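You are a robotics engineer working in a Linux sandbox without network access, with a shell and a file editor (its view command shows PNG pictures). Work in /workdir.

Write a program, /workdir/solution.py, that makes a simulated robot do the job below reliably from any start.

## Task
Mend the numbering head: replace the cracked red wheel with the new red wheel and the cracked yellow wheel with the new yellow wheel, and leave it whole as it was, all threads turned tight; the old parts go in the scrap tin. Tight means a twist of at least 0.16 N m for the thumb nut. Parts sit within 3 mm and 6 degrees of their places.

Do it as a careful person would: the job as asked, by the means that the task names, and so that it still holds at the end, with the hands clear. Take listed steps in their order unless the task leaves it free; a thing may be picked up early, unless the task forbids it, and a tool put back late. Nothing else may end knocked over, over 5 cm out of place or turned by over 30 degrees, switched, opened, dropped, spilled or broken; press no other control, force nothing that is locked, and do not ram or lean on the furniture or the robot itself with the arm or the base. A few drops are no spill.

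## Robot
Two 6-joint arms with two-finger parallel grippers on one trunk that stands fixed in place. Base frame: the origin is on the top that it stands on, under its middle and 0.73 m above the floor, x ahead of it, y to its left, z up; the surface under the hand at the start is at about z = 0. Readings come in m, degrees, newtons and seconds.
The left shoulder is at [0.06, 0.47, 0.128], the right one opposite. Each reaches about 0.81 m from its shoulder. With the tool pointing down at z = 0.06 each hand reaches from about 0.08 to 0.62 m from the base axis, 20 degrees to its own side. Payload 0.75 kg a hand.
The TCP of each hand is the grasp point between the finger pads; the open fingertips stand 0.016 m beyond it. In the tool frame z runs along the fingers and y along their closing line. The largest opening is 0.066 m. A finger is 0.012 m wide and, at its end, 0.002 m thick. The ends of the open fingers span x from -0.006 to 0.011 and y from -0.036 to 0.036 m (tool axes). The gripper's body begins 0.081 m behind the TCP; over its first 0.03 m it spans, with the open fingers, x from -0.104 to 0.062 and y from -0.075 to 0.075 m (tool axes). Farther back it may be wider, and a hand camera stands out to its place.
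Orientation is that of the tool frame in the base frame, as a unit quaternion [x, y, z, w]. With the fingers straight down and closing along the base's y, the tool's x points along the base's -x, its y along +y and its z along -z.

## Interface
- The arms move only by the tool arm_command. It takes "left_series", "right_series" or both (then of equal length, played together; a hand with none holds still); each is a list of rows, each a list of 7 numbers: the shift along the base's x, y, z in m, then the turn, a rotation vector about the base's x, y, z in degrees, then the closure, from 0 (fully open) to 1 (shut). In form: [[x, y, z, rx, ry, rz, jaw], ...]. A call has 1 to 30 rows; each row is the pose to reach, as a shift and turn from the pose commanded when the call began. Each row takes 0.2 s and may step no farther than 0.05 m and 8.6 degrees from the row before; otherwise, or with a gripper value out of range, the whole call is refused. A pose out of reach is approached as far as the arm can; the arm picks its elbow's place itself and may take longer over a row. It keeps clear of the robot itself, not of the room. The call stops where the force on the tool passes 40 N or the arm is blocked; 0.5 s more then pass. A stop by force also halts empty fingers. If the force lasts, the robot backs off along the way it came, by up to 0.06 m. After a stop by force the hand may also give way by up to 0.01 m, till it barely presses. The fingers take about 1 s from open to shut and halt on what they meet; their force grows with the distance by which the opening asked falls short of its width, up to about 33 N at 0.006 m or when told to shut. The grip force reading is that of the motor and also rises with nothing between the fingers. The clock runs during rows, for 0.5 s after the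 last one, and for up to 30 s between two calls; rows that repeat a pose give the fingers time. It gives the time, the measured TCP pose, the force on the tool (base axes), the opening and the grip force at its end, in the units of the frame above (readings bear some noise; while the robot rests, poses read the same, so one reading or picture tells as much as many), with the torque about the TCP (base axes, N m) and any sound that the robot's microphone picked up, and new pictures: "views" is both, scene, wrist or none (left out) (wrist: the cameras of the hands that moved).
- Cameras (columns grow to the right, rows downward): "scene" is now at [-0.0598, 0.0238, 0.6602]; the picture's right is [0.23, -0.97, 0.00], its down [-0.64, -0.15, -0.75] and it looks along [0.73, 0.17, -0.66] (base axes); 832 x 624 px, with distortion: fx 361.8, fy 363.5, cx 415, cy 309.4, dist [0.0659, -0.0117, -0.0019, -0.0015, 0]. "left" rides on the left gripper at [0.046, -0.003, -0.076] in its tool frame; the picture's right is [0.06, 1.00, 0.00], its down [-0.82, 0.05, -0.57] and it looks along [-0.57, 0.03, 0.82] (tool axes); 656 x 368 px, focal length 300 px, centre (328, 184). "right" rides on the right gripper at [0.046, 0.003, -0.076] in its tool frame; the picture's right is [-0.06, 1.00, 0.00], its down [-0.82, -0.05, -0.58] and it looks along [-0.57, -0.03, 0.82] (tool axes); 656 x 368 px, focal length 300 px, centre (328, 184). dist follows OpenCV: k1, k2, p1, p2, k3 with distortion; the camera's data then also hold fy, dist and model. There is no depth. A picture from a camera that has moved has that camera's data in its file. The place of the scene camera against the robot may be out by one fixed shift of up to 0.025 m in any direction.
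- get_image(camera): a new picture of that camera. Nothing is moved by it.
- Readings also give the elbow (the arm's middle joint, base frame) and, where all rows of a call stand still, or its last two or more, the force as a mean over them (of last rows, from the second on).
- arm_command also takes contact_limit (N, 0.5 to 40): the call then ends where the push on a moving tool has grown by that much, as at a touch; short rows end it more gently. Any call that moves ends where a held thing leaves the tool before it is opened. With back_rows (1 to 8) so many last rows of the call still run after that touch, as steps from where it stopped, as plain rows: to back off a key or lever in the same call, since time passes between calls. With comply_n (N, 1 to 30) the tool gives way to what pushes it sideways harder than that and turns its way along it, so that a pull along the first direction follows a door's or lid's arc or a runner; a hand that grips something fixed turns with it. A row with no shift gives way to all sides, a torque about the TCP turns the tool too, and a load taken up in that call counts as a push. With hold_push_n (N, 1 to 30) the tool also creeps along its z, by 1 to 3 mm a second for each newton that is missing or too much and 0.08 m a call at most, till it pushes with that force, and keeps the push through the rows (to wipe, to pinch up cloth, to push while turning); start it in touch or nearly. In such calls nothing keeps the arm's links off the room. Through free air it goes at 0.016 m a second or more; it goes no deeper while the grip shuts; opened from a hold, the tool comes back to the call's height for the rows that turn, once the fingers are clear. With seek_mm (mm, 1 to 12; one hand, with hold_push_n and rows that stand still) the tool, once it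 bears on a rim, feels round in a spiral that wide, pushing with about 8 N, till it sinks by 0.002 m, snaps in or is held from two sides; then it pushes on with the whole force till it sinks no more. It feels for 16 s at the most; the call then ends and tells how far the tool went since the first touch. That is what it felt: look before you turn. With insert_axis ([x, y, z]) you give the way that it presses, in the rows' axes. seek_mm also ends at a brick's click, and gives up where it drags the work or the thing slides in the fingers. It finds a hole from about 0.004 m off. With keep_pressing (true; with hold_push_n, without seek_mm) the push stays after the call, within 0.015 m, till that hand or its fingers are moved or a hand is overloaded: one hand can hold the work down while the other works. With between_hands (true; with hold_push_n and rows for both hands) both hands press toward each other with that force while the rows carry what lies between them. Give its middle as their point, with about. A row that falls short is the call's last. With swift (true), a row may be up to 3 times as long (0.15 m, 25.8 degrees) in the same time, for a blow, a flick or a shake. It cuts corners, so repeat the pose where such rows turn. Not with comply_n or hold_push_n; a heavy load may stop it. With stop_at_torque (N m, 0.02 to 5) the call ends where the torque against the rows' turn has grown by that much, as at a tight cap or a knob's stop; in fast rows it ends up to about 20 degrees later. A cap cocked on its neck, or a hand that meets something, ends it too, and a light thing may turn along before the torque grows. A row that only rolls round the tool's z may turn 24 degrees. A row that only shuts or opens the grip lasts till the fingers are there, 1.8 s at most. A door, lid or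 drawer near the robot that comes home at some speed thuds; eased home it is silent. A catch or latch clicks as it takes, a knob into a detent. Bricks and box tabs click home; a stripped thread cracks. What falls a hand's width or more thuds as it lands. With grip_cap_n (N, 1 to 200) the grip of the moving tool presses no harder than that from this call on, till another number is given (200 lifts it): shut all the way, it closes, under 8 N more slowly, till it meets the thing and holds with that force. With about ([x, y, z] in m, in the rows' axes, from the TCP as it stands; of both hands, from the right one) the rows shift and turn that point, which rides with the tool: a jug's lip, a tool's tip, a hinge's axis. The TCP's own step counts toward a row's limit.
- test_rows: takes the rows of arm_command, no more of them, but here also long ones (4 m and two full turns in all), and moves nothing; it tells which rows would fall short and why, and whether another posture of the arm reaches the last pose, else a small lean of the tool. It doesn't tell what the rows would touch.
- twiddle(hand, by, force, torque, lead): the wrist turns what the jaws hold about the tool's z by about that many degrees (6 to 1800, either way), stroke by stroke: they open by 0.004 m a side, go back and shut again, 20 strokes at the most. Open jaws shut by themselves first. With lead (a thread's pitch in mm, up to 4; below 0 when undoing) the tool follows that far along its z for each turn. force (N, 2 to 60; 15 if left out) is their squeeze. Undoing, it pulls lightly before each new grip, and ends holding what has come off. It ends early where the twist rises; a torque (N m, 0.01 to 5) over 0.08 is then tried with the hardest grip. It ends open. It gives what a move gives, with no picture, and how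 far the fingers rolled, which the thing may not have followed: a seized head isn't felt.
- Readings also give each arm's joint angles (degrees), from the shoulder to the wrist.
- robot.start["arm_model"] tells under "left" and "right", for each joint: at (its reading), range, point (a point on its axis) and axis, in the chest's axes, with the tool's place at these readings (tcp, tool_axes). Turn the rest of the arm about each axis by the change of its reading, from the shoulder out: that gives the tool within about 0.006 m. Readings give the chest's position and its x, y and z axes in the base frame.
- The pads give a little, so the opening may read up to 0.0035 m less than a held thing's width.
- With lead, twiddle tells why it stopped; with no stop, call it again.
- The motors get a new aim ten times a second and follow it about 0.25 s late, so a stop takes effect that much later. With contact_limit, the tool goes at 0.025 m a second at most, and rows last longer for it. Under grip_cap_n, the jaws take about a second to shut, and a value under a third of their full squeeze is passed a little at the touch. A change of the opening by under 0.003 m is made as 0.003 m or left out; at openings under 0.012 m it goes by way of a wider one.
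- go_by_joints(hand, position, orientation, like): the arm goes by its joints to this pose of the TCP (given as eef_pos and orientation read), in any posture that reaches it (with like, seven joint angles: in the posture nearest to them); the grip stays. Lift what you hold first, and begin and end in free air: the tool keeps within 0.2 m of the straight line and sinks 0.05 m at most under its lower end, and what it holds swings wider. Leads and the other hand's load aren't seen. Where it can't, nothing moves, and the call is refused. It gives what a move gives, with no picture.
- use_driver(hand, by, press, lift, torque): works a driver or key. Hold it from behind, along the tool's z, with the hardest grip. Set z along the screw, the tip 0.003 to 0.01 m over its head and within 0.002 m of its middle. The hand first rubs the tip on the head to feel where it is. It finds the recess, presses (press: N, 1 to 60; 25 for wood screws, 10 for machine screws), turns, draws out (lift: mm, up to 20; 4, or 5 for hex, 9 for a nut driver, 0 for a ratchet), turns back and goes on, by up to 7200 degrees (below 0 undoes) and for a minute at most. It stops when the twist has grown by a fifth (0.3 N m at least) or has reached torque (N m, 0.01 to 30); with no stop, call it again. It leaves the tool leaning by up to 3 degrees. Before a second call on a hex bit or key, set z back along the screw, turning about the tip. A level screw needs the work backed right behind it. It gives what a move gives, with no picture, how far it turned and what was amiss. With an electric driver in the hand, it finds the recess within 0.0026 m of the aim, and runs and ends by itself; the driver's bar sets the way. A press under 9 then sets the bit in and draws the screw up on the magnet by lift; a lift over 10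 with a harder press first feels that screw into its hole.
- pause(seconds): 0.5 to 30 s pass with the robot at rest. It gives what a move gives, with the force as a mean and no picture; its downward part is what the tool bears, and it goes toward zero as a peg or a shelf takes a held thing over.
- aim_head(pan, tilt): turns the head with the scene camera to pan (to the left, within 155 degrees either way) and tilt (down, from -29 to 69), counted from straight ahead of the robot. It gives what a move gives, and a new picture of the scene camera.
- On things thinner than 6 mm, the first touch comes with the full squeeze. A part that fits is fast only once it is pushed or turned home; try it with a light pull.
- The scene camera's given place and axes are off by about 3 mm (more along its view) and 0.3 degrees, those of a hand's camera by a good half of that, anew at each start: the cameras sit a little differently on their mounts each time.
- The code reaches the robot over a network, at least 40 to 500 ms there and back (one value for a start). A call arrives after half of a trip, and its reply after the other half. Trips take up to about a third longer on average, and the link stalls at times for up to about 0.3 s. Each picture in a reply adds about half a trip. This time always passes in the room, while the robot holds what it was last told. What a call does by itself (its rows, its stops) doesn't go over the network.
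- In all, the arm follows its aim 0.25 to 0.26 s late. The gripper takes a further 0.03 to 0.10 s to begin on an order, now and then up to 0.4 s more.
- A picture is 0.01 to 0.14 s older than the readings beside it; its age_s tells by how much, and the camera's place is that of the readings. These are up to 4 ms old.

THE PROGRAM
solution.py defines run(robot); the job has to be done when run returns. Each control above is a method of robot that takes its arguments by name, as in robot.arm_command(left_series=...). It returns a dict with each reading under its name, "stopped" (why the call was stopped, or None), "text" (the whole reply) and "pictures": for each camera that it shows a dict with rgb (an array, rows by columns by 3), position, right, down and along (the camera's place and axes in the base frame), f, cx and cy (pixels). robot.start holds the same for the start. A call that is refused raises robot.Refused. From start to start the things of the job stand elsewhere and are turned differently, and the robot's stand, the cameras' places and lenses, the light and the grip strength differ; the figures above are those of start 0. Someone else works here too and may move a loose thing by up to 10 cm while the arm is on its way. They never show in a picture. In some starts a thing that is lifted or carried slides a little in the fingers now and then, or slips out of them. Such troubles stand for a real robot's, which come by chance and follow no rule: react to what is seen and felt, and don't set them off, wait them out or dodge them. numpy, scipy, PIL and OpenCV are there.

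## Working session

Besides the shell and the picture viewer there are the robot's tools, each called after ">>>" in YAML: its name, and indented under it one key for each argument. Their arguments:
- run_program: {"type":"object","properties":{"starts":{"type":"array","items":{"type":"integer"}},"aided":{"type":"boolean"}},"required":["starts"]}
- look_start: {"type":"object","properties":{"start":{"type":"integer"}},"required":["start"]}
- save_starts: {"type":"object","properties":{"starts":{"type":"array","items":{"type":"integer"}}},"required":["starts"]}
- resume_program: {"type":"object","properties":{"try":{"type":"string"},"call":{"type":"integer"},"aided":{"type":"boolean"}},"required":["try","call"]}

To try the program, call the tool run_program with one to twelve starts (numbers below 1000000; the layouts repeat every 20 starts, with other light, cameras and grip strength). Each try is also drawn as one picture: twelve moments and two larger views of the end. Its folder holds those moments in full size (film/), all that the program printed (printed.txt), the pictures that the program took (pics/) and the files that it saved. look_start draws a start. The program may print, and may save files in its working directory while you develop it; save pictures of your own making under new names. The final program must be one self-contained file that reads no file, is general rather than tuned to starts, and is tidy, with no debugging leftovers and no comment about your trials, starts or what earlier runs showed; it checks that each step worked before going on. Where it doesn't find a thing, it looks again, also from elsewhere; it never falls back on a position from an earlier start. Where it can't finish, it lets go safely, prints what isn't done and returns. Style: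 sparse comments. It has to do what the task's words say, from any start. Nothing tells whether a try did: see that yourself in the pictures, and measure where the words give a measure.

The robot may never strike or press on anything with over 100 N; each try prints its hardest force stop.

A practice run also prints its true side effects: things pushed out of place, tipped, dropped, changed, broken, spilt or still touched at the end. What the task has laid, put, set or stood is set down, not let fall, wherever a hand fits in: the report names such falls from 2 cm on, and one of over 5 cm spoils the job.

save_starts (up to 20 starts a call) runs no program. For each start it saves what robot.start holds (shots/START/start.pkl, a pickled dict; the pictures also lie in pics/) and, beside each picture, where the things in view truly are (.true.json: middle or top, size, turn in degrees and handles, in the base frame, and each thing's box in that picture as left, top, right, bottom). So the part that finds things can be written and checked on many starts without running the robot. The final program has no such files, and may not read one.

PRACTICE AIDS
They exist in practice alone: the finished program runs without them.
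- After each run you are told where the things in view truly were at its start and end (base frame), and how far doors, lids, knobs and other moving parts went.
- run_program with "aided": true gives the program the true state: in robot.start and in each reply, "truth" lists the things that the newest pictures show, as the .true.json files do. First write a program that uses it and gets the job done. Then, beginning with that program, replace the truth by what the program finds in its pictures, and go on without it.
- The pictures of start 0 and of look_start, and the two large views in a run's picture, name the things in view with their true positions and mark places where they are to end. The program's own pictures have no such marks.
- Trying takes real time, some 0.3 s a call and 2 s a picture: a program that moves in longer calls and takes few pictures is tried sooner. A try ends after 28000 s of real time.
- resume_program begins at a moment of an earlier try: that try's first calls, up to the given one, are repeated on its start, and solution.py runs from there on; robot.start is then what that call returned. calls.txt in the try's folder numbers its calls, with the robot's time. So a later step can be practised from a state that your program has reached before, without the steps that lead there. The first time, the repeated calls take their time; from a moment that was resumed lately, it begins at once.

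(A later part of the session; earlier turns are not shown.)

```bash
cd /workdir && cat dev/ov.sh dev/mk.sh dev/lg.py dev/tr.py dev/ed.py; ls runs | tail -20; dev/ov.sh 015
```

```text
#!/bin/bash
# overview of a run: troubles and end
for d in /workdir/runs/$1_start*; do echo "--- $(basename $d)"; awk -v all="$2" '/^  #/{n=$1" "$2} /^=====/{step=$0} /^== /{sub_=$0} /TROUBLE/{print n, $0, "|", substr(step,7), "|", substr(sub_,4)} /REAL|Error|REFUSED/{print n,$0} all&&/^==/{print n,$0}' $d/log.txt | cut -c1-190; done
#!/bin/bash
cd /workdir && cat src/[a-e]_*.py src/z_log.py > solution.py && python -c "import ast;ast.parse(open('solution.py').read())" && (python -m pyflakes solution.py 2>/dev/null | head; true)
import sys,re
f=sys.argv[1]; a=int(sys.argv[2]) if len(sys.argv)>2 else 0; b=int(sys.argv[3]) if len(sys.argv)>3 else 10**9
n=0; out=[]
for l in open(f'runs/{f}/log.txt'):
    m=re.match(r'\s+#(\d+)',l)
    if m: n=int(m.group(1))
    if not a<=n<=b: continue
    l=l.rstrip()
    if 'aim-read' in l and out: out[-1]+=' A'+re.sub(r'\s+',' ',l.split('aim-read')[1]); continue
    l=re.sub(r'(?<![\d.])-?0\.0(?!\d)','0',l).replace(', ',' ').replace("'","")
    l=re.sub(r'\s+',' ',l); l=re.sub(r'\{stopped in.*','',l)
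    out.append(l)
print('\n'.join(x[:230] for x in out))
import sys,pickle,glob
def metas(f):
    f=open(f,'rb'); out=[]
    while True:
        try: out.append(pickle.load(f))
        except EOFError: return out
run,a,b=sys.argv[1],int(sys.argv[2]),int(sys.argv[3]); names=sys.argv[4:]
last=None
for f in sorted(glob.glob(f'/workdir/runs/{run}/v/*.pkl')):
    n=int(f[-8:-4])
    if a<=n<=b:
        t={x['name']:x for x in metas(f)[0]['truth'] if 'tilt' in x}
        s=' | '.join('%s y%d t%d'%(' '.join('%d'%round(c*1000) for c in t[k]['centre']),t[k]['yaw'],t[k]['tilt']) if k in t else '-' for k in names)
        if s!=last: print(n,s)
        last=s
def sub(f,a,b):
    f='/workdir/src/'+{'a':'a_geom','b':'b_vision','c':'c_hand','d':'d_bench','e':'e_job','z':'z_log'}[f]+'.py'
    s=open(f).read(); assert s.count(a)==1,(f,a,s.count(a)); open(f,'w').write(s.replace(a,b))
def redef(f,name,new):
    import re
    f='/workdir/src/'+{'a':'a_geom','b':'b_vision','c':'c_hand','d':'d_bench','e':'e_job','z':'z_log'}[f]+'.py'
    L=open(f).read().split('\n'); i=[k for k,l in enumerate(L) if re.match(r'\s*(def|class) '+name+r'\b',l)]; assert len(i)==1,(name,i); i=i[0]
    ind=len(L[i])-len(L[i].lstrip()); j=i+1
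    while j<len(L) and (not L[j].strip() or len(L[j])-len(L[j].lstrip())>ind): j+=1
    if new:
        while not L[j-1].strip(): j-=1
    open(f,'w').write('\n'.join(L[:i]+(new.strip('\n').split('\n') if new else [])+L[j:]))
012_start0
012_start1
013_start12
013_start13
013_start15
013_start2
013_start3
013_start6
014_start0
014_start1
014_start2
014_start3
015_start0
015_start1
015_start3
015_start4
015_start5
015_start6
015_start7
015_start8
--- 015_start0
#29 51 TROUBLE the thumb nut is not on the shaft | take off the thumb nut | grasp thumb nut left -122.151
#47 77 TROUBLE the thumb nut is not on the shaft | take off the thumb nut | grasp thumb nut left -121.483
#65 104 TROUBLE the head is not where it was | take off the thumb nut | grasp thumb nut left -119.696
#83 130 TROUBLE the thumb nut is not on the shaft | take off the thumb nut | grasp thumb nut left -103.805
#106 163 TROUBLE the thumb nut is not on the shaft | take off the thumb nut | grasp thumb nut left -94.066
#111 171 REAL 598.099 CPU 11.514 08:05:26
--- 015_start1
#245 387 TROUBLE the red wheel does not go down the shaft | put on the red wheel | bring red wheel
#438 639 TROUBLE the head is not where it was | tighten the thumb nut | screw
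#490 734 REAL 1690.048 CPU 19.6 08:23:28
--- 015_start3
#264 355 TROUBLE the yellow wheel is not where it was | put on the yellow wheel | grasp yellow wheel left 90
#450 610 REAL 1458.536 CPU 17.425 08:18:57
--- 015_start4
#222 284 TROUBLE the cracked red wheel is not where it was | scrap the cracked red wheel | grasp cracked red wheel right 54
#495 630 REAL 1460.24 CPU 17.673 08:19:10
--- 015_start5
#184 268 TROUBLE the blue wheel slipped from the fingers | take off the blue wheel | grasp blue wheel left 18
#352 475 TROUBLE the yellow wheel slipped from the fingers | put on the yellow wheel | bring yellow wheel
#558 753 REAL 1921.086 CPU 21.05 08:27:37
--- 015_start6
#176 235 TROUBLE the cracked red wheel sticks on the shaft | take off the cracked red wheel | grasp cracked red wheel left 162
#198 258 TROUBLE the cracked red wheel sticks on the shaft | take off the cracked red wheel | grasp cracked red wheel left 18
#250 314 TROUBLE the fingers missed the red wheel | put on the red wheel | grasp red wheel left 162
#418 528 TROUBLE the thumb nut slipped from the fingers | tighten the thumb nut | bring thumb nut
#465 587 TROUBLE the head is not where it was | tighten the thumb nut | screw
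#519 674 REAL 1617.28 CPU 22.618 08:22:28
--- 015_start7
#294 445 TROUBLE the yellow wheel does not go down the shaft | put on the yellow wheel | bring yellow wheel
#478 725 REAL 1907.164 CPU 17.78 08:26:36
--- 015_start8
#251 328 TROUBLE the fingers missed the yellow wheel | put on the yellow wheel | grasp yellow wheel left 18
#409 554 REAL 1414.834 CPU 16.902 08:18:24
```

```bash
cd /workdir && python dev/lg.py 015_start0 14 48 | grep -v 'see \|head \[' | cut -c1-200; python dev/tr.py 015_start0 0 120 'service block' 'thumb nut'
```

```text
 #14 22 L (5r [0 0 0 -2.6 2.6 96.7]) > p [350.4 22.8 183.7] z [0.7 -0.3] y-121.4 F [-2.4 4.0 -2.3] T-0.02 w66.0/0 A [-0.94 -1.96 9.41] [-1.28 -0.84 0.72]
 #15 25 L (12r [-70.4 447.2 86.3 -0.6 -0.4 1.4]) > p [279.9 466.2 274.9] z [1.4 -1.9] y-119.4 F [1.4 0.2 0.8] T0.01 w66.0/0 A [-0.84 1.84 4.51] [-0.26 -0.61 0.16]
 places red wheel [(0.77 [376.3 144.3]) (0.28 [498.6 78.4]) (0.21 [445.3 382.5]) (0.14 [420.2 -348.0])]
 places yellow wheel [(0.72 [492.3 316.7]) (0.17 [366.9 486.0]) (0.17 [194.5 -291.6]) (0.16 [250.9 354.3])]
 places tin [(0.51 [385.7 -188.1]) (0.37 [228.9 -244.5]) (0.34 [363.8 -191.2]) (0.33 [279.1 301.0]) (0.31 [366.9 -282.2])]
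===== take off the thumb nut
== grasp thumb nut left -122.151
 #17 29 L (3r [0 0 0 1.6 -1.7 -46.5]) > p [278.7 466.9 275.0] z [1.1 -1.9] y-165.6 F [0.7 -0.8 0] T0.00 w39.1/0 A [0.36 1.14 4.41] [-0.17 -0.93 -0.22]
 #18 32 L (12r [69.4 -444.9 -100.1 3.3 -0.9 -49.6]) > p [347.5 23.9 167.2] z [1.0 0.8] y145.0 F [-2.0 3.5 -0.8] T0.03 w39.1/0 A [ 0.95 -0.79 12.12] [-1.16 -0.83 -0.5 ]
 on shaft thumb nut 96.654 0.195 0.393
 #20 33 L (1r [0.1 -1.4 -23.0 -1.5 0 -0.2]) > p [347.0 20.1 135.4] z [0.5 0.2] y144.4 F [3.5 -4.3 1.9] T0.01 w39.1/0 A [ 1.52 1.66 20.9 ] [-2.1 -1.28 -0.03]
 on shaft thumb nut 96.508 0.312 0.447
 #22 35 L (1r [0.9 2.1 -10.1 -1.0 -0.3 0.2]) > p [347.2 21.7 126.4] z [0.9 -0.9] y144.4 F [3.2 -4.3 0.5] T0.02 w39.1/0 A [ 2.23 2.13 19.81] [-2.04 -1.26 0.16]
 #23 36 L (1r [0.7 0.7 -1.5 -0.1 0 0.2]) > p [347.3 22.3 124.7] z [0.9 -0.9] y144.4 F [2.2 -4.7 0] T0.02 w39.1/0 A [ 2.88 2.23 19.97] [-2.13 -1.29 0.33]
 #24 37 L (2r [0 0 0 0 0 0]) > p [347.5 22.7 124.7] z [1.2 -1.2] y144.4 F [2.0 -3.6 0.4] T0.01 w25.8/26 {grip_cap_n: 28} A [ 2.68 1.83 19.97] [-1.81 -1.03 0.33]
 taken [-0.4 0 -22.4 -0.3 0 122.2]
 #25 39 L (10r [0 0 -30.0 0 0 0]) > p [347.6 23.1 124.6] z [1.7 -2.1] y144.4 F [0.5 -0.4 4.4] T0.03 w25.8/25 {contact_limit: 7} stopped in row 6 (left hand): the force on the tool changed by as much a
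 #26 42 L (8r [0 0 0 -1.5 2.1 39.9]) > p [354.6 22.8 123.3] z [3.1 -2.9] y-175.9 F [4.5 -1.2 10.2] T-0.22 w23.7/24 {hold_push_n: 8} A [-7. 0.3 1.3] [-0.18 0.9 0.54]
 #27 46 L (13r [0 0 0 -10.7 14.6 276.7]) > p [348.8 13.1 125.7] z [3.1 -4.5] y100.7 F [5.8 -10.3 4.1] T-0.06 w21.2/26 A [-1.2 10. -1.1] [1.43 0.97 1.23]
 #28 47 L (1r [0 0 0 0 0 0]) > p [349.5 11.1 125.7] z [3.4 -5.1] y100.6 F [0.9 -1.4 -0.4] T-0.04 w39.1/0 {left hand out of reach approached as far as the arm can: "row 1 (row 1: the arm cant take that
 #29 51 L (14r [0 0 0 12.2 -16.7 -315.6]) > p [364.7 23.9 122.5] z [7.0 -4.0] y146.8 F [8.6 -7.4 7.1] T0.20 w38.9/0 A [-17.1 -0.8 2.1] [ 1.1 4.77 -1.27]
TROUBLE the thumb nut is not on the shaft
 #31 52 L (1r [0 0 0 0 0 0]) > p [364.2 23.9 123.0] z [7.0 -4.2] y146.5 F [8.9 -8.3 6.7] T0.25 w38.9/0 A [-16.6 -0.8 1.6] [ 1.31 4.71 -1.02]
 #32 53 L (3r [0 0 65.8 0 0 0]) > p [348.1 23.5 179.4] z [5.1 -2.7] y145.1 F [-3.0 3.5 -1.5] T0.03 w39.1/0 A [-0.5 -0.4 11. ] [-0.35 2.97 0.49]
 #33 56 L (8r [0 0 0 -6.9 9.3 176.8]) > p [347.8 18.7 176.2] z [-1.8 -0.3] y-39.4 F [1.6 -3.7 0.8] T0.00 w66.0/0 A [-0.2 4.4 14.2] [-2.71 -3.97 2.22]
 #34 57 L (1r [-6.5 3.3 4.6 -1.3 -2.5 1.6]) > p [345.6 24.5 177.0] z [0.2 -1.3] y-37.1 F [2.3 -4.9 1.1] T-0.02 w66.0/0 A [-4.45 1.94 18. ] [-3.03 -4.57 1.42]
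 on shaft thumb nut 96.596 0.219 0.386
== grasp thumb nut left -121.483
 #36 60 L (8r [0 0 0 14.9 -13.2 -177.0]) > p [343.0 22.2 176.2] z [7.2 -3.3] y145.7 F [2.0 -3.2 1.1] T-0.01 w38.6/0 A [-1.85 4.24 18.8 ] [-0.96 2.47 0.32]
 #37 61 L (1r [4.5 -2.3 -2.0 2.9 6.5 -0.9]) > p [345.2 22.8 183.5] z [1.4 -1.0] y144.5 F [-2.1 4.2 -1.4] T0.03 w38.6/0 A [0.48 1.29 9.47] [-0.35 3.1 0.85]
 on shaft thumb nut 98.462 -0.188 0.607
 #39 63 L (2r [1.4 -0.8 -38.2 0.2 0.3 -0.4]) > p [346.1 19.5 140.0] z [0.5 -0.6] y143.7 F [2.0 -3.7 0.6] T0.08 w38.6/0 A [ 0.96 3.82 14.82] [-0.49 2.57 1.23]
 on shaft thumb nut 97.63 -0.268 0.552
 #41 64 L (1r [0.4 1.9 -12.9 0 -0.2 -0.1]) > p [346.3 21.1 123.9] z [0.3 -0.3] y143.8 F [2.0 -4.6 -0.4] T0.03 w38.6/0 A [ 1.17 4.13 17.98] [-0.85 2.08 1.14]
 #42 66 L (2r [0 0 0 0 0 0]) > p [346.7 21.5 123.4] z [0.5 -0.6] y143.7 F [2.8 -4.7 0.6] T0.06 w24.6/26 {grip_cap_n: 28} A [ 0.77 3.73 18.48] [-0.52 2.34 1.17]
 taken [0.2 0 -19.5 0.2 0 121.5]
 #43 67 L (10r [0 0 -30.0 0 0 0]) > p [346.4 21.4 123.1] z [0.8 -1.1] y143.6 F [-0.8 1.1 -0.3] T0.00 w24.6/26 {contact_limit: 7} stopped in row 6 (left hand): the force on the tool changed by as much 
 #44 70 L (8r [0 0 0 1.3 0.8 40.0]) > p [346.4 21.2 122.9] z [1.3 0] y-176.7 F [-3.1 6.0 7.7] T-0.07 w24.6/25 {hold_push_n: 8} A [0. 0.2 0.2] [-1.22 3.09 1.6 ]
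 #45 73 L (13r [0 0 0 8.8 5.7 277.0]) > p [347.3 22.1 122.1] z [-0.9 -3.9] y100.2 F [-1.7 2.5 11.5] T-0.05 w24.8/26 A [-0.9 -0.7 1. ] [2.76 1.03 1.88]
 #46 74 L (1r [0 0 0 0 0 0]) > p [347.9 20.9 117.9] z [-0.6 -4.0] y100.8 F [-0.5 0.4 4.3] T-0.02 w38.9/0 A [-1.5 0.5 5.2] [2.81 1.27 1.31]
 #47 77 L (14r [0 0 0 -10.0 -6.5 -315.9]) > p [363.4 22.6 119.6] z [2.9 -2.6] y147.2 F [8.4 -7.3 8.5] T0.25 w38.9/0 A [-17. -1.2 3.5] [ 1.48 4.69 -1.3 ]
TROUBLE the thumb nut is not on the shaft
3 - | 350 26 111 y-95 t0
8 350 26 63 y-95 t0 | 350 26 111 y-95 t0
16 - | 350 26 111 y-95 t0
19 350 26 63 y-95 t0 | 350 26 111 y-95 t0
30 340 26 68 y-96 t9 | 332 27 116 y-179 t9
35 348 26 63 y-96 t0 | 348 26 112 y179 t0
48 337 26 69 y-97 t11 | 328 28 118 y133 t11
53 347 25 63 y-97 t0 | 347 25 113 y127 t0
66 355 19 64 y-113 t3 | 353 20 115 y-15 t3
71 357 19 63 y-112 t0 | 357 19 114 y-16 t0
84 358 17 66 y-122 t5 | 354 19 117 y-172 t5
89 362 14 63 y-122 t0 | 362 14 114 y179 t0
107 355 18 67 y-122 t8 | 348 22 120 y135 t8
```

```bash
cd /workdir && ls runs; grep -h -i twiddle runs/009*/log.txt runs/009*/calls.txt | cut -c1-600 | head -20
```

```text
002_start0
003_start0
005_start0
005_start1
006_start1
007_start1
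008_start0
008_start1
009_start1
010_start0
010_start1
011_start0
011_start1
012_start0
012_start1
013_start12
013_start13
013_start15
013_start2
013_start3
013_start6
014_start0
014_start1
014_start2
014_start3
015_start0
015_start1
015_start3
015_start4
015_start5
015_start6
015_start7
015_start8
22 67.7 s twiddle
24 106.8 s twiddle
26 146.8 s twiddle
28 172.9 s twiddle
30 207.3 s twiddle
32 266.2 s twiddle
34 301.9 s twiddle
36 336.3 s twiddlegrep: runs/009*/log.txt: No such file or directory
```

```bash
cd /workdir && ls runs/009_start1; cut -c1-420 runs/009_start1/printed.txt | tail -50
```

```text
calls.txt
film.png
printed.txt
solution.py
right_mean force: [0.05, 0.4, -0.1]
right_wrist_torque: [-0.02, -0.02, -0.03]
right_gripper_width: 0.0659
right_gripper_force: 0.0
right_joint angles: [26.6, -16.9, 0.0, 107.9, 0.7, 89.0, 26.4]
right_elbow: [0.0331, -0.484, 0.432]
chest position: [-0.0, -0.0001, 0.1281]
chest axes: [[1.0, 0.0, 0.0], [0.0, 1.0, 0.0], [0.0, 0.0, 1.0]]
head pan, tilt: [26.0, 55.7]
fingers rolled: -360.0
strokes: 5
tw t 106.8 p [339.25 152.25 118.12] tilt [ -0.57   0.56 -71.67] F [ 0.06 -0.25 -0.8 ] Tq [-0.04, 0.0, 0.0] w 0.039 0.1 None [('fingers rolled', -360.0), ('strokes', 4)]
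    [('thumb nut', [0.341, 0.15, 0.109], -108.0, 0), ('service block', [0.341, 0.15, 0.058], -87.0, 0), ('end plate', [0.342, 0.142, 0.094], -87.0, 0)]
tw t 146.8 p [340.85 150.65 116.12] tilt [ -0.94   0.08 -72.98] F [ 0.92 -0.99  0.29] Tq [0.02, 0.02, 0.0] w 0.039 0.1 None [('fingers rolled', -360.0), ('strokes', 4)]
    [('thumb nut', [0.341, 0.15, 0.11], -109.0, 0), ('service block', [0.341, 0.15, 0.058], -87.0, 0), ('end plate', [0.341, 0.142, 0.094], -87.0, 0)]
tw t 172.9 p [340.45 150.75 117.62] tilt [  0.62   0.75 106.19] F [ 0.17 -0.01  0.12] Tq [-0.05, -0.02, -0.04] w 0.039 0.0 None [('fingers rolled', -360.0), ('strokes', 3)]
    [('thumb nut', [0.341, 0.15, 0.112], -111.0, 0), ('service block', [0.341, 0.15, 0.058], -87.0, 0), ('end plate', [0.341, 0.142, 0.094], -87.0, 0)]
tw t 207.3 p [341.25 149.75 115.92] tilt [  0.77   1.   104.79] F [ 0.45 -0.43  0.24] Tq [0.0, -0.06, -0.01] w 0.0397 0.1 None [('fingers rolled', -360.0), ('strokes', 3)]
    [('thumb nut', [0.341, 0.15, 0.113], -112.0, 0), ('service block', [0.341, 0.15, 0.058], -87.0, 0), ('end plate', [0.341, 0.142, 0.094], -86.0, 1)]
tw t 266.2 p [338.95 148.35 120.82] tilt [  1.05   1.26 102.59] F [-0.12 -0.04  0.55] Tq [0.08, 0.02, -0.03] w 0.0656 0.1 None [('fingers rolled', -360.0), ('strokes', 3)]
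    [('thumb nut', [0.339, 0.148, 0.113], -110.0, 0), ('service block', [0.339, 0.148, 0.058], -84.0, 0), ('end plate', [0.34, 0.14, 0.094], -85.0, 0)]
tw t 301.9 p [338.35 152.45 125.92] tilt [  2.75   0.97 101.7 ] F [-0.4   0.5  -0.27] Tq [-0.01, 0.03, -0.03] w 0.0392 0.0 None [('fingers rolled', -360.0), ('strokes', 3)]
    [('thumb nut', [0.339, 0.148, 0.113], -116.0, 0), ('service block', [0.339, 0.148, 0.058], -84.0, 0), ('end plate', [0.34, 0.14, 0.094], -85.0, 0)]
tw t 336.3 p [338.85 147.95 121.52] tilt [ -1.18   1.37 -78.77] F [ 0.11 -0.69  1.74] Tq [0.02, -0.03, 0.03] w 0.007 28.2 the grip shut on nothing [('fingers rolled', -180.0), ('strokes', 2)]
    [('thumb nut', [0.45, 0.138, 0.019], 97.0, 90), ('service block', [0.339, 0.148, 0.058], -84.0, 0), ('end plate', [0.34, 0.14, 0.094], -84.0, 0)]
t: 336.3
left_eef_pos: [0.3405, 0.1497, 0.1217]
left_orientation: [0.622, 0.782, -0.017, -0.011]
left_contact_force: [0.7, -0.4, 1.6]
left_mean force: [0.11, -0.69, 1.74]
left_wrist_torque: [0.02, -0.03, 0.03]
left_gripper_width: 0.007
left_gripper_force: 28.2
left_joint angles: [47.7, 15.9, 0.0, 89.4, 2.3, 75.7, -29.9]
left_elbow: [0.1539, 0.367, 0.4001]
right_eef_pos: [0.3003, -0.3473, 0.2274]
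right_orientation: [-0.001, 1.0, 0.005, -0.003]
right_contact_force: [0.4, 0.0, 0.2]
right_mean force: [0.25, 0.46, -0.28]
right_wrist_torque: [-0.02, -0.03, -0.01]
right_gripper_width: 0.0659
right_gripper_force: 0.0
right_joint angles: [26.6, -16.9, 0.0, 107.9, 0.7, 89.0, 26.4]
right_elbow: [0.0331, -0.484, 0.432]
chest position: [-0.0, -0.0001, 0.1281]
chest axes: [[1.0, 0.0, 0.0], [0.0, 1.0, 0.0], [0.0, 0.0, 1.0]]
head pan, tilt: [26.0, 55.7]
fingers rolled: -180.0
strokes: 2
stopped: the grip shut on nothing
```

```bash
cd /workdir && grep -h 'out of reach' runs/01[45]*/log.txt | cut -c1-520 | head -8; grep -c 'out of reach' runs/015*/log.txt
```

```text
  #130 198 L ('4r', [0.0, 0.0, 99.4, 0.0, 0.0, 0.0]) > p [262.3, -73.7, 129.6] z [1.0, -2.3] y89.9 F [-0.6, 2.3, -0.5] T0.04 w58.2/0   {'left hand out of reach, approached as far as the arm can': 'row 2 (row 2: the arm is stretched; short by 0.005 m and 0.0 degrees)'}
  #131 199 L ('2r', [0.0, 0.0, 53.1, 0.0, 0.0, 0.0]) > p [261.6, -73.1, 130.9] z [1.1, -2.2] y89.9 F [-1.1, 0.0, 0.0] T0.00 w58.2/0   {'left hand out of reach, approached as far as the arm can': 'row 1 (row 1: the arm is stretched; short by 0.023 m and 0.0 degrees)'}
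  #132 200 L ('2r', [0.0, 0.0, 51.8, 0.0, 0.0, 0.0]) > p [261.3, -72.1, 130.9] z [0.9, -1.9] y90.0 F [0.0, -0.2, -1.4] T0.01 w58.2/0   {'left hand out of reach, approached as far as the arm can': 'row 1 (row 1: the arm is stretched; short by 0.022 m and 0.0 degrees)'}
  #133 201 L ('2r', [0.0, 0.0, 51.8, 0.0, 0.0, 0.0]) > p [261.3, -72.0, 130.9] z [1.0, -1.8] y90.0 F [-0.5, 0.6, -1.4] T-0.01 w58.2/0   {'left hand out of reach, approached as far as the arm can': 'row 1 (row 1: the arm is stretched; short by 0.024 m and 0.0 degrees)'}
  #209 294 R ('6r', [0.0, 0.0, 151.8, 0.0, 0.0, 0.0]) > p [288.0, 57.4, 121.4] z [-0.1, 0.2] y-178.4 F [-0.8, -3.2, -0.1] T0.03 w39.3/22   {'right hand out of reach, approached as far as the arm can': 'row 4 (row 4: the arm is stretched; short by 0.018 m and 0.0 degrees)'}
  #210 295 R ('3r', [0.0, 0.0, 62.0, 0.0, 0.0, 0.0]) > p [287.8, 56.6, 125.2] z [-0.0, 0.2] y-178.4 F [0.1, -1.7, -0.7] T0.04 w39.3/22   {'right hand out of reach, approached as far as the arm can': 'row 1 (row 1: the arm is stretched; short by 0.017 m and 0.0 degrees)'}
  #211 296 R ('2r', [0.0, 0.0, 58.2, 0.0, 0.0, 0.0]) > p [287.4, 55.8, 129.2] z [-0.0, 0.3] y-178.4 F [-0.1, -0.9, -0.5] T0.07 w39.3/23   {'right hand out of reach, approached as far as the arm can': 'row 1 (row 1: the arm is stretched; short by 0.026 m and 0.0 degrees)'}
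  #212 296 R ('2r', [0.0, 0.0, 54.2, 0.0, 0.0, 0.0]) > p [286.8, 54.7, 131.1] z [-0.1, 0.3] y-178.4 F [-0.6, -1.4, 1.3] T0.05 w39.3/22   {'right hand out of reach, approached as far as the arm can': 'row 1 (row 1: the arm is stretched; short by 0.023 m and 0.0 degrees)'}
runs/015_start0/log.txt:3
runs/015_start1/log.txt:0
runs/015_start3/log.txt:0
runs/015_start4/log.txt:0
runs/015_start5/log.txt:3
runs/015_start6/log.txt:0
runs/015_start7/log.txt:0
runs/015_start8/log.txt:0
```

```bash
cd /workdir && grep -h -B4 'out of reach' runs/015*/log.txt | grep '#' | cut -c1-400 | head -24; cat runs/009_start1/solution.py | tail -50; grep '^tw\|^    \[' runs/009_start1/printed.txt | head -4 | cut -c1-250
```

```text
  #26 42 L ('8r', [0.0, 0.0, 0.0, -1.5, 2.1, 39.9]) > p [354.6, 22.8, 123.3] z [3.1, -2.9] y-175.9 F [4.5, -1.2, 10.2] T-0.22 w23.7/24 {'hold_push_n': 8}  
  #27 46 L ('13r', [0.0, 0.0, 0.0, -10.7, 14.6, 276.7]) > p [348.8, 13.1, 125.7] z [3.1, -4.5] y100.7 F [5.8, -10.3, 4.1] T-0.06 w21.2/26   
  #28 47 L ('1r', [0.0, 0.0, 0.0, 0.0, 0.0, 0.0]) > p [349.5, 11.1, 125.7] z [3.4, -5.1] y100.6 F [0.9, -1.4, -0.4] T-0.04 w39.1/0   {'left hand out of reach, approached as far as the arm can': "row 1 (row 1: the arm can't take that pose from this posture; short by 0.0 m and 3.0 degrees)"}
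  #85 132 L ('1r', [0.0, 0.0, 0.0, 0.0, 0.0, 0.0]) > p [395.9, 36.7, 118.6] z [3.4, -0.3] y149.6 F [13.9, -0.6, 6.7] T0.22 w37.5/0   
  #86 133 L ('3r', [0.0, 0.0, 70.1, -1.2, -0.9, 0.0]) > p [358.5, 17.2, 182.6] z [1.4, -1.7] y145.6 F [-1.7, 3.6, -1.4] T0.00 w38.9/0   
  #87 134 L ('8r', [0.0, 0.0, 0.0, 4.0, 6.0, 177.5]) > p [358.2, 17.4, 184.2] z [-0.1, 2.2] y-137.4 F [-1.2, 1.8, -0.9] T0.00 w65.8/0   {'left hand out of reach, approached as far as the arm can': 'row 4 (row 4: the arm is stretched; short by 0.002 m and 11.0 degrees)'}
  #108 165 L ('1r', [0.0, 0.0, 0.0, 0.0, 0.0, 0.0]) > p [377.4, 15.6, 119.9] z [2.7, -2.2] y147.3 F [8.8, -5.6, 4.7] T0.17 w38.4/0   
  #109 166 L ('3r', [0.0, 0.0, 69.1, -1.6, -1.1, -0.0]) > p [363.1, 10.8, 187.4] z [2.1, -3.2] y145.9 F [-1.8, 3.5, -2.3] T0.03 w38.9/0   
  #110 168 L ('5r', [0.0, 0.0, 0.0, 0.4, 5.3, 93.9]) > p [363.4, 13.3, 188.2] z [1.6, 0.5] y-143.2 F [0.3, 0.8, -0.4] T-0.05 w38.9/0   {'left hand out of reach, approached as far as the arm can': 'row 4 (row 4: the arm is stretched; short by 0.002 m and 4.0 degrees)'}
  #27 39 L ('8r', [0.0, 0.0, 0.0, -0.5, 1.7, 40.0]) > p [322.7, 83.4, 121.9] z [0.9, -2.5] y-175.8 F [2.2, 0.2, 4.3] T-0.30 w26.0/24 {'hold_push_n': 8}  
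  #28 42 L ('13r', [0.0, 0.0, 0.0, -3.3, 12.0, 277.7]) > p [320.2, 75.1, 123.9] z [1.4, -3.9] y101.7 F [6.1, -10.9, 6.6] T-0.10 w22.3/22   
  #29 44 L ('1r', [0.0, 0.0, 0.0, 0.0, 0.0, 0.0]) > p [320.9, 74.4, 123.7] z [1.9, -3.9] y101.9 F [0.6, -0.6, -0.4] T-0.04 w39.1/0   {'left hand out of reach, approached as far as the arm can': "row 1 (row 1: the arm can't take that pose from this posture; short by 0.0 m and 4.0 degrees)"}
  #338 459 L ('4r', [-66.9, -8.0, -21.1, 0.6, 2.2, 26.1]) > p [150.6, 365.8, 175.6] z [1.7, -2.2] y-0.2 F [0.9, -1.0, 0.5] T-0.01 w65.9/0   
  #339 460 L ('3r', [1.3, -0.9, -86.9, -0.2, 0.9, 0.2]) > p [149.7, 364.8, 103.7] z [1.3, -2.2] y-0.1 F [0.1, -0.8, 1.4] T0.01 w65.9/0   {'left hand out of reach, approached as far as the arm can': "row 3 (row 3: the arm would meet the robot's body; short by 0.013 m and 0.0 degrees)"}
  #360 485 L ('2r', [-67.0, -0.4, -7.4, 0.3, 0.7, 10.7]) > p [152.2, 363.6, 174.9] z [1.3, -2.4] y-0.2 F [1.2, -0.2, 0.6] T-0.03 w65.9/0   
  #361 487 L ('3r', [-2.1, -0.8, -86.6, 0.2, 0.8, 0.2]) > p [148.6, 363.8, 104.6] z [0.7, -2.1] y0.1 F [-0.8, -0.1, 1.2] T-0.01 w65.9/0   {'left hand out of reach, approached as far as the arm can': "row 3 (row 3: the arm would meet the robot's body; short by 0.014 m and 0.0 degrees)"}
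                    t = (b - a) / np.linalg.norm(b - a)
                    out += [[*(a + (b - a) * k), -t[1], t[0]] for k in np.linspace(0.15, 0.85, n)]
            return np.array(out)
        x = np.zeros(3)
        for reach in (16, 8, 4, 2):
            m = marks(x)
            at, strength = edge_peaks(view, m[:, :2], m[:, 2:], reach)
            best = (np.arange(len(m)), (strength * np.exp(-0.5 * (at / reach) ** 2)).argmax(1))
            miss = lambda x: (((marks(x) - m)[:, :2] * m[:, 2:]).sum(1) - at[best]) * strength[best]
            x = least_squares(miss, x, loss='cauchy', f_scale=reach / 4, x_scale=MM).x
        print('mount',x/MM,np.median(np.abs(miss(x))))
        self.mount = pose(x) @ self.mount
import pickle
np.set_printoptions(precision=2,suppress=True,linewidth=200)
def truth(rep,name):
    for t in rep['truth']:
        if t['name']==name and 'centre' in t: return t
BASE=[box(-60,60,43,0,20,2),box(-24,40,23,20,30),lathe([(3,30),(3,97),(1.5,100)],12,x=31),lathe([(3.5,30),(3.5,104),(2.5,107.5)],12)]
def head(n,plate=False,nut=False):
    return BASE+[lathe([(22,30),(22,30+13.93*n)],10,phase=18)]+[box(-24,40,23,85.7,95.7)]*plate+[lathe([(8,96),(8,100)]),lathe([(14,100),(14,110.7),(13,111.7)])]*nut
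def say(h,tag):
    r=h.reply; print(tag,'t',r['t'],'p',h.T[:3,3]*1000,'tilt',rotvec(h.T[:3,:3]@DOWN.T),'F',h.force,'Tq',r[h.side+'_wrist_torque'],'w',h.width,r[h.side+'_gripper_force'],r['stopped'],[ (k,v) for k,v in r.items() if not k.startswith(('left_','right_','chest','head','text','truth','pictures','left joints','right joints')) and k not in('t','stopped')])
def tell(h,*names):
    r=h.robot.get_image(camera='scene')
    print('   ',[(n,)+tuple(truth(r,n)[k] for k in('centre','yaw','tilt')) for n in names if truth(r,n)])
def run(robot):
    L=Hand(robot,'left'); Rt=Hand(robot,'right')
    b=truth(robot.start,'service block'); s=b['size'][0]/0.12
    W=pose([*b['centre'][:2],b['foot_top_z'][0]],yawed(b['yaw']))
    Rt.settle(pose([0.3,-0.35,0.22],DOWN),0.01)
    def fix(solids,wide=False):
        v=L.look(); T0=inv(v.T)@W
        T1=slide(v,solids,T0,s,45 if wide else 15)[0]
        T,q=fit(v,solids,T0,s,start=T1,sd=(0.02,6))
        L.correct(W@inv(T)@inv(L.mount)); print('  fix q %.2f'%q,'dR',rotvec(L.dR),'dp',L.dp*1000)
    def at(z,yaw,x=0): return W@pose([x,0,z],yawed(yaw)@DOWN)
    Y=18
    L.settle(at(0.18,Y),0.003); L.calibrate(); fix(head(4,1,1),True)
    L.shift(jaw=0.4,rest=2)
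    L.settle(at(0.145,Y),0.002); fix(head(4,1,1))
    L.settle(at(0.132,Y),0.001); fix(head(4,1,1))
    zt=100*s*MM+0.0155
    L.settle(at(zt+0.007,Y),0.001); L.settle(at(zt,Y),0.0007); fix(head(4,1,1)); L.settle(at(zt,Y),0.0007); say(L,'at nut')
    for k in range(10):
        r=L.note(robot.twiddle(hand='left',by=-360,force=20,lead=-1.5)); say(L,'tw'); tell(L,'thumb nut','service block','end plate')
        if k==0: print(r['text'])
        if L.width<0.029*s and 'off' in r['text'].split('\n')[0]+str(r['stopped']): break
        if L.width<0.029*s: break
    print(r['text'])
    L.look()
tw t 67.7 p [340.25 149.55 121.52] tilt [  0.05   0.66 -70.43] F [ 0.32 -0.05 -0.67] Tq [-0.07, -0.01, -0.01] w 0.0413 0.0 None [('fingers rolled', -360.0), ('strokes', 5)]
    [('thumb nut', [0.341, 0.149, 0.108], -107.0, 0), ('service block', [0.341, 0.149, 0.058], -87.0, 0), ('end plate', [0.342, 0.142, 0.094], -87.0, 0)]
tw t 106.8 p [339.25 152.25 118.12] tilt [ -0.57   0.56 -71.67] F [ 0.06 -0.25 -0.8 ] Tq [-0.04, 0.0, 0.0] w 0.039 0.1 None [('fingers rolled', -360.0), ('strokes', 4)]
    [('thumb nut', [0.341, 0.15, 0.109], -108.0, 0), ('service block', [0.341, 0.15, 0.058], -87.0, 0), ('end plate', [0.342, 0.142, 0.094], -87.0, 0)]
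```

```bash
cd /workdir && python dev/lg.py 015_start1 222 246 | cut -c1-190; python dev/tr.py 015_start1 215 260 'service block' 'red wheel'
```

```text
 #222 314 L (1r [0.9 -1.6 -20.9 -0.1 0.2 -0.3]) > p [378.6 263.4 29.8] z [-0.3 0.1] y40.7 F [0.3 0.1 1.1] T-0.03 w58.6/0 A [ -1.9 0.63 -13.54] [ 1.15 0.41 -0.54]
 #223 315 L (1r [0.1 -1.1 -1.3 0 0.3 -0.3]) > p [377.8 262.7 27.0] z [-0.7 0] y40.2 F [-0.7 0.3 0.4] T0.04 w58.6/0 A [ -1.04 0.25 -12.08] [ 1.29 0.25 -0.34]
 #224 317 L (2r [0 0 0 0 0 0]) > p [377.5 262.6 26.8] z [-0.9 0] y40.4 F [-0.3 0.1 1.1] T0.00 w39.5/26 {grip_cap_n: 28} A [ -0.74 0.35 -11.88] [ 1.22 0.1 -0.49]
 taken [0.7 0 -19.3 -0.2 0 -162.0]
== bring red wheel
 #225 319 L (6r [0 0 152.8 0 0 0]) > p [379.2 262.4 167.3] z [-2.2 1.0] y40.4 F [0.3 0.6 -1.0] T-0.01 w39.5/26 A [-2.44 0.55 0.4 ] [ 0.24 -1.23 -0.5 ]
 #226 320 L (2r [0 0 0 0.6 -0.8 34.2]) > p [379.6 262.2 170.0] z [-1.4 1.3] y74.3 F [1.2 -0.9 -0.4] T0.00 w39.5/26 A [-2.84 0.75 -2.3 ] [ 0.02 -0.41 -0.22]
 #227 322 L (4r [-126.0 -87.1 1.6 -1.4 -0.7 0.3]) > p [254.8 173.8 177.7] z [0.1 0.4] y74.6 F [0.3 -1.0 -0.4] T-0.01 w39.5/26 A [-4.02 2.07 -8.42] [-0.48 0.4 -0.2 ]
 held [1.7 0.1 -20.7 -0.2 0.1 -162.4] loose q0.74 [1.7 -0.1 -20.7 -0.2 0.9 -162.8]
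 see 228 held red wheel q0.73 [255.4 175.5 157.0 -0.8 -0.3 -87.9]
 see 228 head q0.69 [341.8 154.6 6.1 -0.1 0.2 -87.3]
 #229 323 L (3r [85.4 -23.7 -6.1 -0.3 0.8 0.4]) > p [334.4 154.0 170.3] z [-0.5 -0.1] y75.5 F [-2.3 0.9 -1.0] T-0.02 w39.5/26 A [ 1.81 -1.79 -7.14] [-0.26 0.54 -0.65]
 #230 324 L (1r [5.0 -3.3 -18.0 0.1 0.2 -0.4]) > p [341.0 148.3 159.3] z [-0.2 -0.7] y74.9 F [-0.3 0.2 0.5] T0.04 w39.5/26 A [ 0.16 0.62 -14.1 ] [ 0.49 1.03 -0.47]
 #231 325 L (1r [-0.7 1.6 -7.5 0.7 0.4 0.1]) > p [340.9 148.3 151.3] z [-0.6 -0.2] y74.8 F [-0.1 -1.6 -0.2] T0.03 w39.5/26 A [ -0.4 2.19 -13.61] [ 0.6 1.05 -0.28]
 held [1.5 0.2 -20.3 -0.1 0 -161.7] loose q0.75 [0.9 0.2 -19.7 1.3 -0.2 -162.1]
 see 232 held red wheel q0.72 [341.1 149.6 131.0 0 0.3 -87.0]
 #233 326 L (1r [-0.5 1.7 -13.3 0.3 0 -0.4]) > p [340.3 149.9 137.4] z [-0.9 0.2] y74.8 F [-0.4 0.1 0.9] T0.00 w39.5/26 A [ -0.3 2.28 -12.99] [ 0.51 0.78 -0.67]
 #234 327 L (1r [0 0.2 -5.0 0 -0.1 -0.2]) > p [340.6 149.8 132.2] z [-0.8 0.1] y74.5 F [-0.6 -0.9 0.9] T0.05 w39.5/26 A [ -0.59 2.62 -12.79] [ 0.58 0.72 -0.58]
 rel [0.5 0.2 105.3 0 0.2 0.1] level 107.857 seat 44.0
 #235 328 L (1r [-0.2 0.3 -5.0 0 -0.1 -0.1]) > p [340.9 149.8 127.8] z [-0.8 0.1] y74.2 F [-0.9 -0.2 -0.4] T0.05 w39.5/26 A [ -1.07 2.91 -13.39] [ 0.6 0.62 -0.33]
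 rel [0.5 0.5 100.9 0 0.2 -0.2] level 103.349 seat 44.0
 #236 329 L (1r [-0.4 0.3 -5.0 0 -0.1 0.1]) > p [341.2 150.7 121.9] z [-0.5 0.1] y74.2 F [-0.9 -0.7 0.8] T0.00 w39.5/26 A [ -1.72 2.31 -12.49] [ 0.67 0.85 -0.24]
 rel [-0.3 1.0 95.0 -0.1 -0.1 -0.2] level 97.305 seat 44.0
 #237 330 L (1r [-0.5 -0.2 -5.0 0 0.1 0.1]) > p [340.8 150.8 120.5] z [-0.3 -0.1] y74.2 F [-1.5 0.4 10.1] T-0.02 w39.5/26 A [ -1.85 1.96 -16.09] [ 0.89 1.05 -0.16]
 rel [-0.4 0.6 93.6 -0.3 -0.3 -0.2] level 95.867 seat 44.0
 #238 347 L (4r [0 0 0 0 0 0]) > p [341.1 150.4 120.4] z [-0.9 0.2] y73.5 F [-1.0 0 6.7] T0.05 w39.5/26 {hold_push_n: 6 seek_mm: 2} {the left tool went since the first touch: [0.0003 -0.0004
 #239 348 L (1r [-0.5 -0.1 -5.0 0 -0.1 0.4]) > p [341.1 150.4 120.4] z [-0.6 0] y74.4 F [-4.0 4.3 15.4] T-0.09 w39.5/26 A [ -2.63 2.3 -20.99] [0.75 0.69 0.01]
 rel [0 0.8 93.5 -0.2 0 0.1] level 95.767 seat 44.0
 #240 364 L (4r [0 0 0 0 0 0]) > p [341.2 150.3 120.4] z [-0.6 0.1] y73.9 F [-2.0 0.7 6.8] T-0.01 w39.5/26 {hold_push_n: 6 seek_mm: 2} {the left tool went since the first touch: [0.0001 -0.0
 #241 365 L (1r [-0.5 0 -5.0 0 0 0.2]) > p [341.2 150.1 120.5] z [-0.7 -0.1] y74.3 F [-6.7 3.9 14.9] T-0.05 w39.5/26 A [ -3.26 2.6 -26.09] [0.85 0.59 0.31]
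 rel [0.3 0.9 93.6 -0.2 0.1 0] level 95.867 seat 44.0
 #242 382 L (4r [0 0 0 0 0 0]) > p [341.4 149.9 120.5] z [-0.6 0.2] y75.0 F [-2.1 1.2 6.8] T-0.04 w39.5/26 {hold_push_n: 6 seek_mm: 2} {the left tool went since the first touch: [0.0001 -0.0
 #243 383 L (1r [-0.7 0.2 -5.0 -0.1 0 -0.4]) > p [341.3 149.9 120.5] z [-0.6 0.2] y74.5 F [-4.9 3.5 11.3] T0.07 w39.5/26 A [ -4.01 3.03 -31.09] [ 0.48 0.63 -0.2 ]
 rel [0.4 1.0 93.6 0.1 0 0.1] level 95.875 seat 44.0
 #244 385 L (8r [0 0 31.2 0 0 0]) > p [342.6 152.7 133.2] z [-1.6 1.4] y74.6 F [-0.7 0.1 -2.1] T0.05 w39.5/26 {contact_limit: 7} A [ -5.31 0.23 -12.57] [-0.64 -0.36 -0.36]
 #245 387 L (5r [-0.7 -1.4 18.2 0 0 0]) > p [344.2 151.5 149.3] z [-1.8 1.6] y74.6 F [0.2 0.3 -2.3] T0.00 w39.5/26 {contact_limit: 7} A [ -7.56 0.03 -10.48] [-0.92 -0.57 -0.35]
TROUBLE the red wheel does not go down the shaft
 #246 388 L (2r [0 0 0 0 0 0]) > p [344.2 151.5 149.4] z [-1.8 1.6] y74.6 F [-0.1 -0.3 -1.5] T-0.02 w39.5/26 A [ -7.56 0.03 -10.58] [-0.92 -0.57 -0.35]
== put aside red wheel
219 340 149 58 y-89 t0 | 378 260 13 y-123 t0
228 340 149 58 y-89 t0 | 254 171 164 y-89 t1
232 340 149 58 y-89 t0 | 340 146 137 y-89 t0
249 340 149 58 y-89 t0 | 506 272 170 y-74 t1
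259 340 149 58 y-89 t0 | 416 273 13 y-74 t0
```

```bash
cd /workdir && python dev/lg.py 015_start7 272 295 | cut -c1-190; python dev/tr.py 015_start7 265 300 'service block' 'yellow wheel'
```

```text
 #272 374 L (2r [0 0 0 0 0 0]) > p [326.6 507.5 26.2] z [-0.8 -0.4] y155.8 F [0.4 -0.1 1.1] T-0.02 w37.8/26 {grip_cap_n: 28} A [-1.1 2.96 -5.88] [-0.13 1.01 0.23]
 taken [-0.1 0 -20.1 -0.1 0 162.0]
== bring yellow wheel
 #273 376 L (6r [0 0 153.1 0 0 0]) > p [324.0 506.9 170.8] z [-2.6 -0.7] y155.9 F [0.1 -0.8 -1.5] T-0.03 w37.8/26 A [1.5 3.56 2.59] [ 0.19 -0.81 0.13]
 #274 379 L (9r [-57.9 -333.7 0.5 -1.4 -2.2 -49.0]) > p [265.4 179.2 172.6] z [-0.4 -0.9] y107.7 F [-0.2 1.8 -1.5] T0.02 w37.8/26 A [ 2.19 -2.48 1.26] [-0.25 -0.11 -0.65]
 held [0.1 0.2 -19.7 -0.2 0 162.9] loose q0.79 [0.3 0.3 -19.9 -1.2 -0.3 163.1]
 see 275 held yellow wheel q0.79 [265.4 178.7 152.9 -0.4 1.3 -89.4]
 see 275 head q0.75 [353.7 201.5 3.2 -0.4 -0.1 -91.0]
 #276 380 L (3r [87.1 20.1 -1.3 1.3 0.4 -1.7]) > p [351.0 195.9 171.6] z [-0.8 0.1] y105.5 F [-1.5 1.4 -0.7] T0.01 w37.8/26 A [3.65 0.9 0.94] [ 0.11 -0.11 -0.23]
 #277 381 L (1r [1.2 2.9 -24.7 0.2 0.1 0.4]) > p [355.6 196.0 152.2] z [-0.4 -0.3] y105.7 F [1.4 -1.1 1.0] T0.00 w37.8/26 A [ 0.28 3.67 -4.33] [ 0.61 0.43 -0.03]
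 #278 382 L (1r [-2.7 2.8 -6.2 0.4 0.5 0.2]) > p [352.9 199.2 144.7] z [-1.0 0.2] y105.7 F [1.5 -0.8 1.3] T-0.04 w37.8/26 A [ 0.31 3.26 -3.07] [0.56 0.26 0.19]
 held [0 0.2 -20.1 -0.1 -0.1 162.7] loose q0.77 [-0.6 0.3 -19.3 1.6 -0.8 163.2]
 see 279 held yellow wheel q0.75 [352.7 199.1 124.6 0.1 0.2 -91.7]
 #280 383 L (1r [-0.4 0 -11.3 0.2 -0.1 0.4]) > p [353.3 199.5 134.3] z [-1.0 0.4] y105.8 F [0.5 -0.7 0.2] T-0.03 w37.8/26 A [-0.48 2.99 -3.97] [0.47 0.24 0.55]
 #281 384 L (1r [-0.7 -0.2 -1.5 -0.1 0 0.4]) > p [353.1 199.9 131.3] z [-0.9 0.4] y106.3 F [0.1 -1.5 0.5] T-0.06 w37.8/25 A [-1. 2.36 -2.46] [0.48 0.31 0.44]
 #282 385 L (1r [-0.6 -0.6 0 0 0.1 0]) > p [353.1 199.9 131.3] z [-0.9 0.4] y106.4 F [0.2 -0.3 1.4] T-0.03 w37.8/26 A [-1.55 1.79 -2.46] [0.48 0.36 0.24]
 #283 385 L (1r [-0.4 -0.4 -5.0 0 0 -0.1]) > p [353.1 199.7 128.7] z [-0.8 0.3] y106.4 F [1.3 -0.4 0.4] T-0.02 w37.8/26 A [-1.94 1.59 -4.86] [0.55 0.49 0.14]
 rel [-0.5 0.7 102.4 -0.1 -0.2 0.2] level 108.732 seat 72.0
 #284 386 L (1r [-0.4 -0.3 -5.0 0 0.1 -0.1]) > p [352.5 200.3 123.8] z [-0.8 0.1] y106.5 F [0.2 -0.6 1.8] T-0.01 w37.8/26 A [-1.73 0.7 -4.96] [ 0.75 0.59 -0.05]
 rel [-1.0 0.1 97.5 -0.2 -0.2 0.3] level 103.527 seat 72.0
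 #285 387 L (1r [0 -0.6 -5.0 0.1 0.1 -0.1]) > p [352.5 200.3 119.0] z [-1.1 0.5] y106.5 F [0.8 -0.1 0.7] T0.01 w37.8/26 A [-1.75 0.06 -5.16] [ 0.5 0.38 -0.2 ]
 rel [-1.1 0 92.7 0.1 0.1 0.3] level 98.43 seat 72.0
 #286 388 L (1r [0 -0.6 -5.0 -0.1 -0.1 -0.1]) > p [352.6 200.1 116.1] z [-1.1 0.6] y106.5 F [-1.8 1.2 6.9] T-0.03 w37.8/26 A [-1.88 -0.38 -7.26] [ 0.36 0.22 -0.34]
 rel [-0.9 0.1 89.8 0.2 0.2 0.3] level 95.35 seat 72.0
 #287 405 L (4r [0 0 0 0 0 0]) > p [352.4 200.4 116.1] z [-1.0 0.4] y105.5 F [-0.9 0.4 6.8] T0.01 w37.8/26 {hold_push_n: 6 seek_mm: 2} {the left tool went since the first touch: [-0.0002 0.0
 #288 406 L (1r [0 -0.7 -5.0 0 0 0.3]) > p [352.6 200.1 116.1] z [-0.9 0.4] y105.8 F [-5.6 4.7 15.0] T-0.05 w37.8/26 A [ -1.85 -1.08 -12.26] [0.54 0.48 0.66]
 rel [-0.9 0.2 89.8 0 -0.1 -0.4] level 95.349 seat 72.0
 #289 422 L (4r [0 0 0 0 0 0]) > p [352.3 200.6 116.1] z [-0.9 0.3] y105.8 F [-1.2 0.5 6.8] T0.00 w37.8/26 {hold_push_n: 6 seek_mm: 2} {the left tool went since the first touch: [-0.0003 0.0
 #290 423 L (1r [0.1 -0.8 -5.0 0 0 0.2]) > p [352.6 200.4 116.1] z [-0.8 0.1] y106.5 F [-3.8 2.2 9.9] T-0.09 w37.8/26 A [ -1.76 -2.21 -17.26] [0.81 0.6 0.18]
 rel [-1.1 0.2 89.8 -0.2 -0.2 0.3] level 95.349 seat 72.0
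 #291 440 L (4r [0 0 0 0 0 0]) > p [352.4 200.5 116.1] z [-0.9 0.4] y105.9 F [-0.8 -0.3 6.9] T-0.03 w37.8/26 {hold_push_n: 6 seek_mm: 2} {the left tool went since the first touch: [-0.0002 0
 #292 441 L (1r [0 -0.8 -5.0 0 0 0.1]) > p [352.8 200.1 116.0] z [-0.9 0.3] y106.3 F [-5.6 5.1 15.7] T-0.09 w37.8/26 A [ -1.93 -2.67 -22.16] [0.68 0.44 0.57]
 rel [-0.8 0.3 89.7 -0.1 0 0] level 95.243 seat 72.0
 #293 443 L (8r [0 0 31.9 0 0 0]) > p [351.1 201.0 128.9] z [-2.3 1.3] y106.4 F [-0.5 0 -1.3] T-0.01 w37.8/26 {contact_limit: 7} A [-0.23 -3.57 -3.2 ] [-0.34 -0.94 0.48]
 #294 445 L (5r [0.8 -0.5 18.1 0 0 0]) > p [353.4 199.6 145.4] z [-2.2 1.4] y106.4 F [0.1 0 -2.1] T-0.04 w37.8/26 {contact_limit: 7} A [-1.68 -2.62 -1.56] [-0.44 -0.87 0.49]
TROUBLE the yellow wheel does not go down the shaft
 #295 446 L (2r [0 0 0 0 0 0]) > p [353.4 199.6 145.5] z [-2.2 1.4] y106.4 F [0 0 -1.6] T-0.02 w37.8/26 A [-1.68 -2.62 -1.66] [-0.44 -0.87 0.49]
== put aside yellow wheel
268 - | 327 508 14 y-42 t0
275 352 197 57 y-92 t0 | 266 175 159 y-90 t1
279 352 197 57 y-92 t0 | 353 196 131 y-92 t0
298 353 197 57 y-92 t0 | 490 370 166 y-77 t1
```

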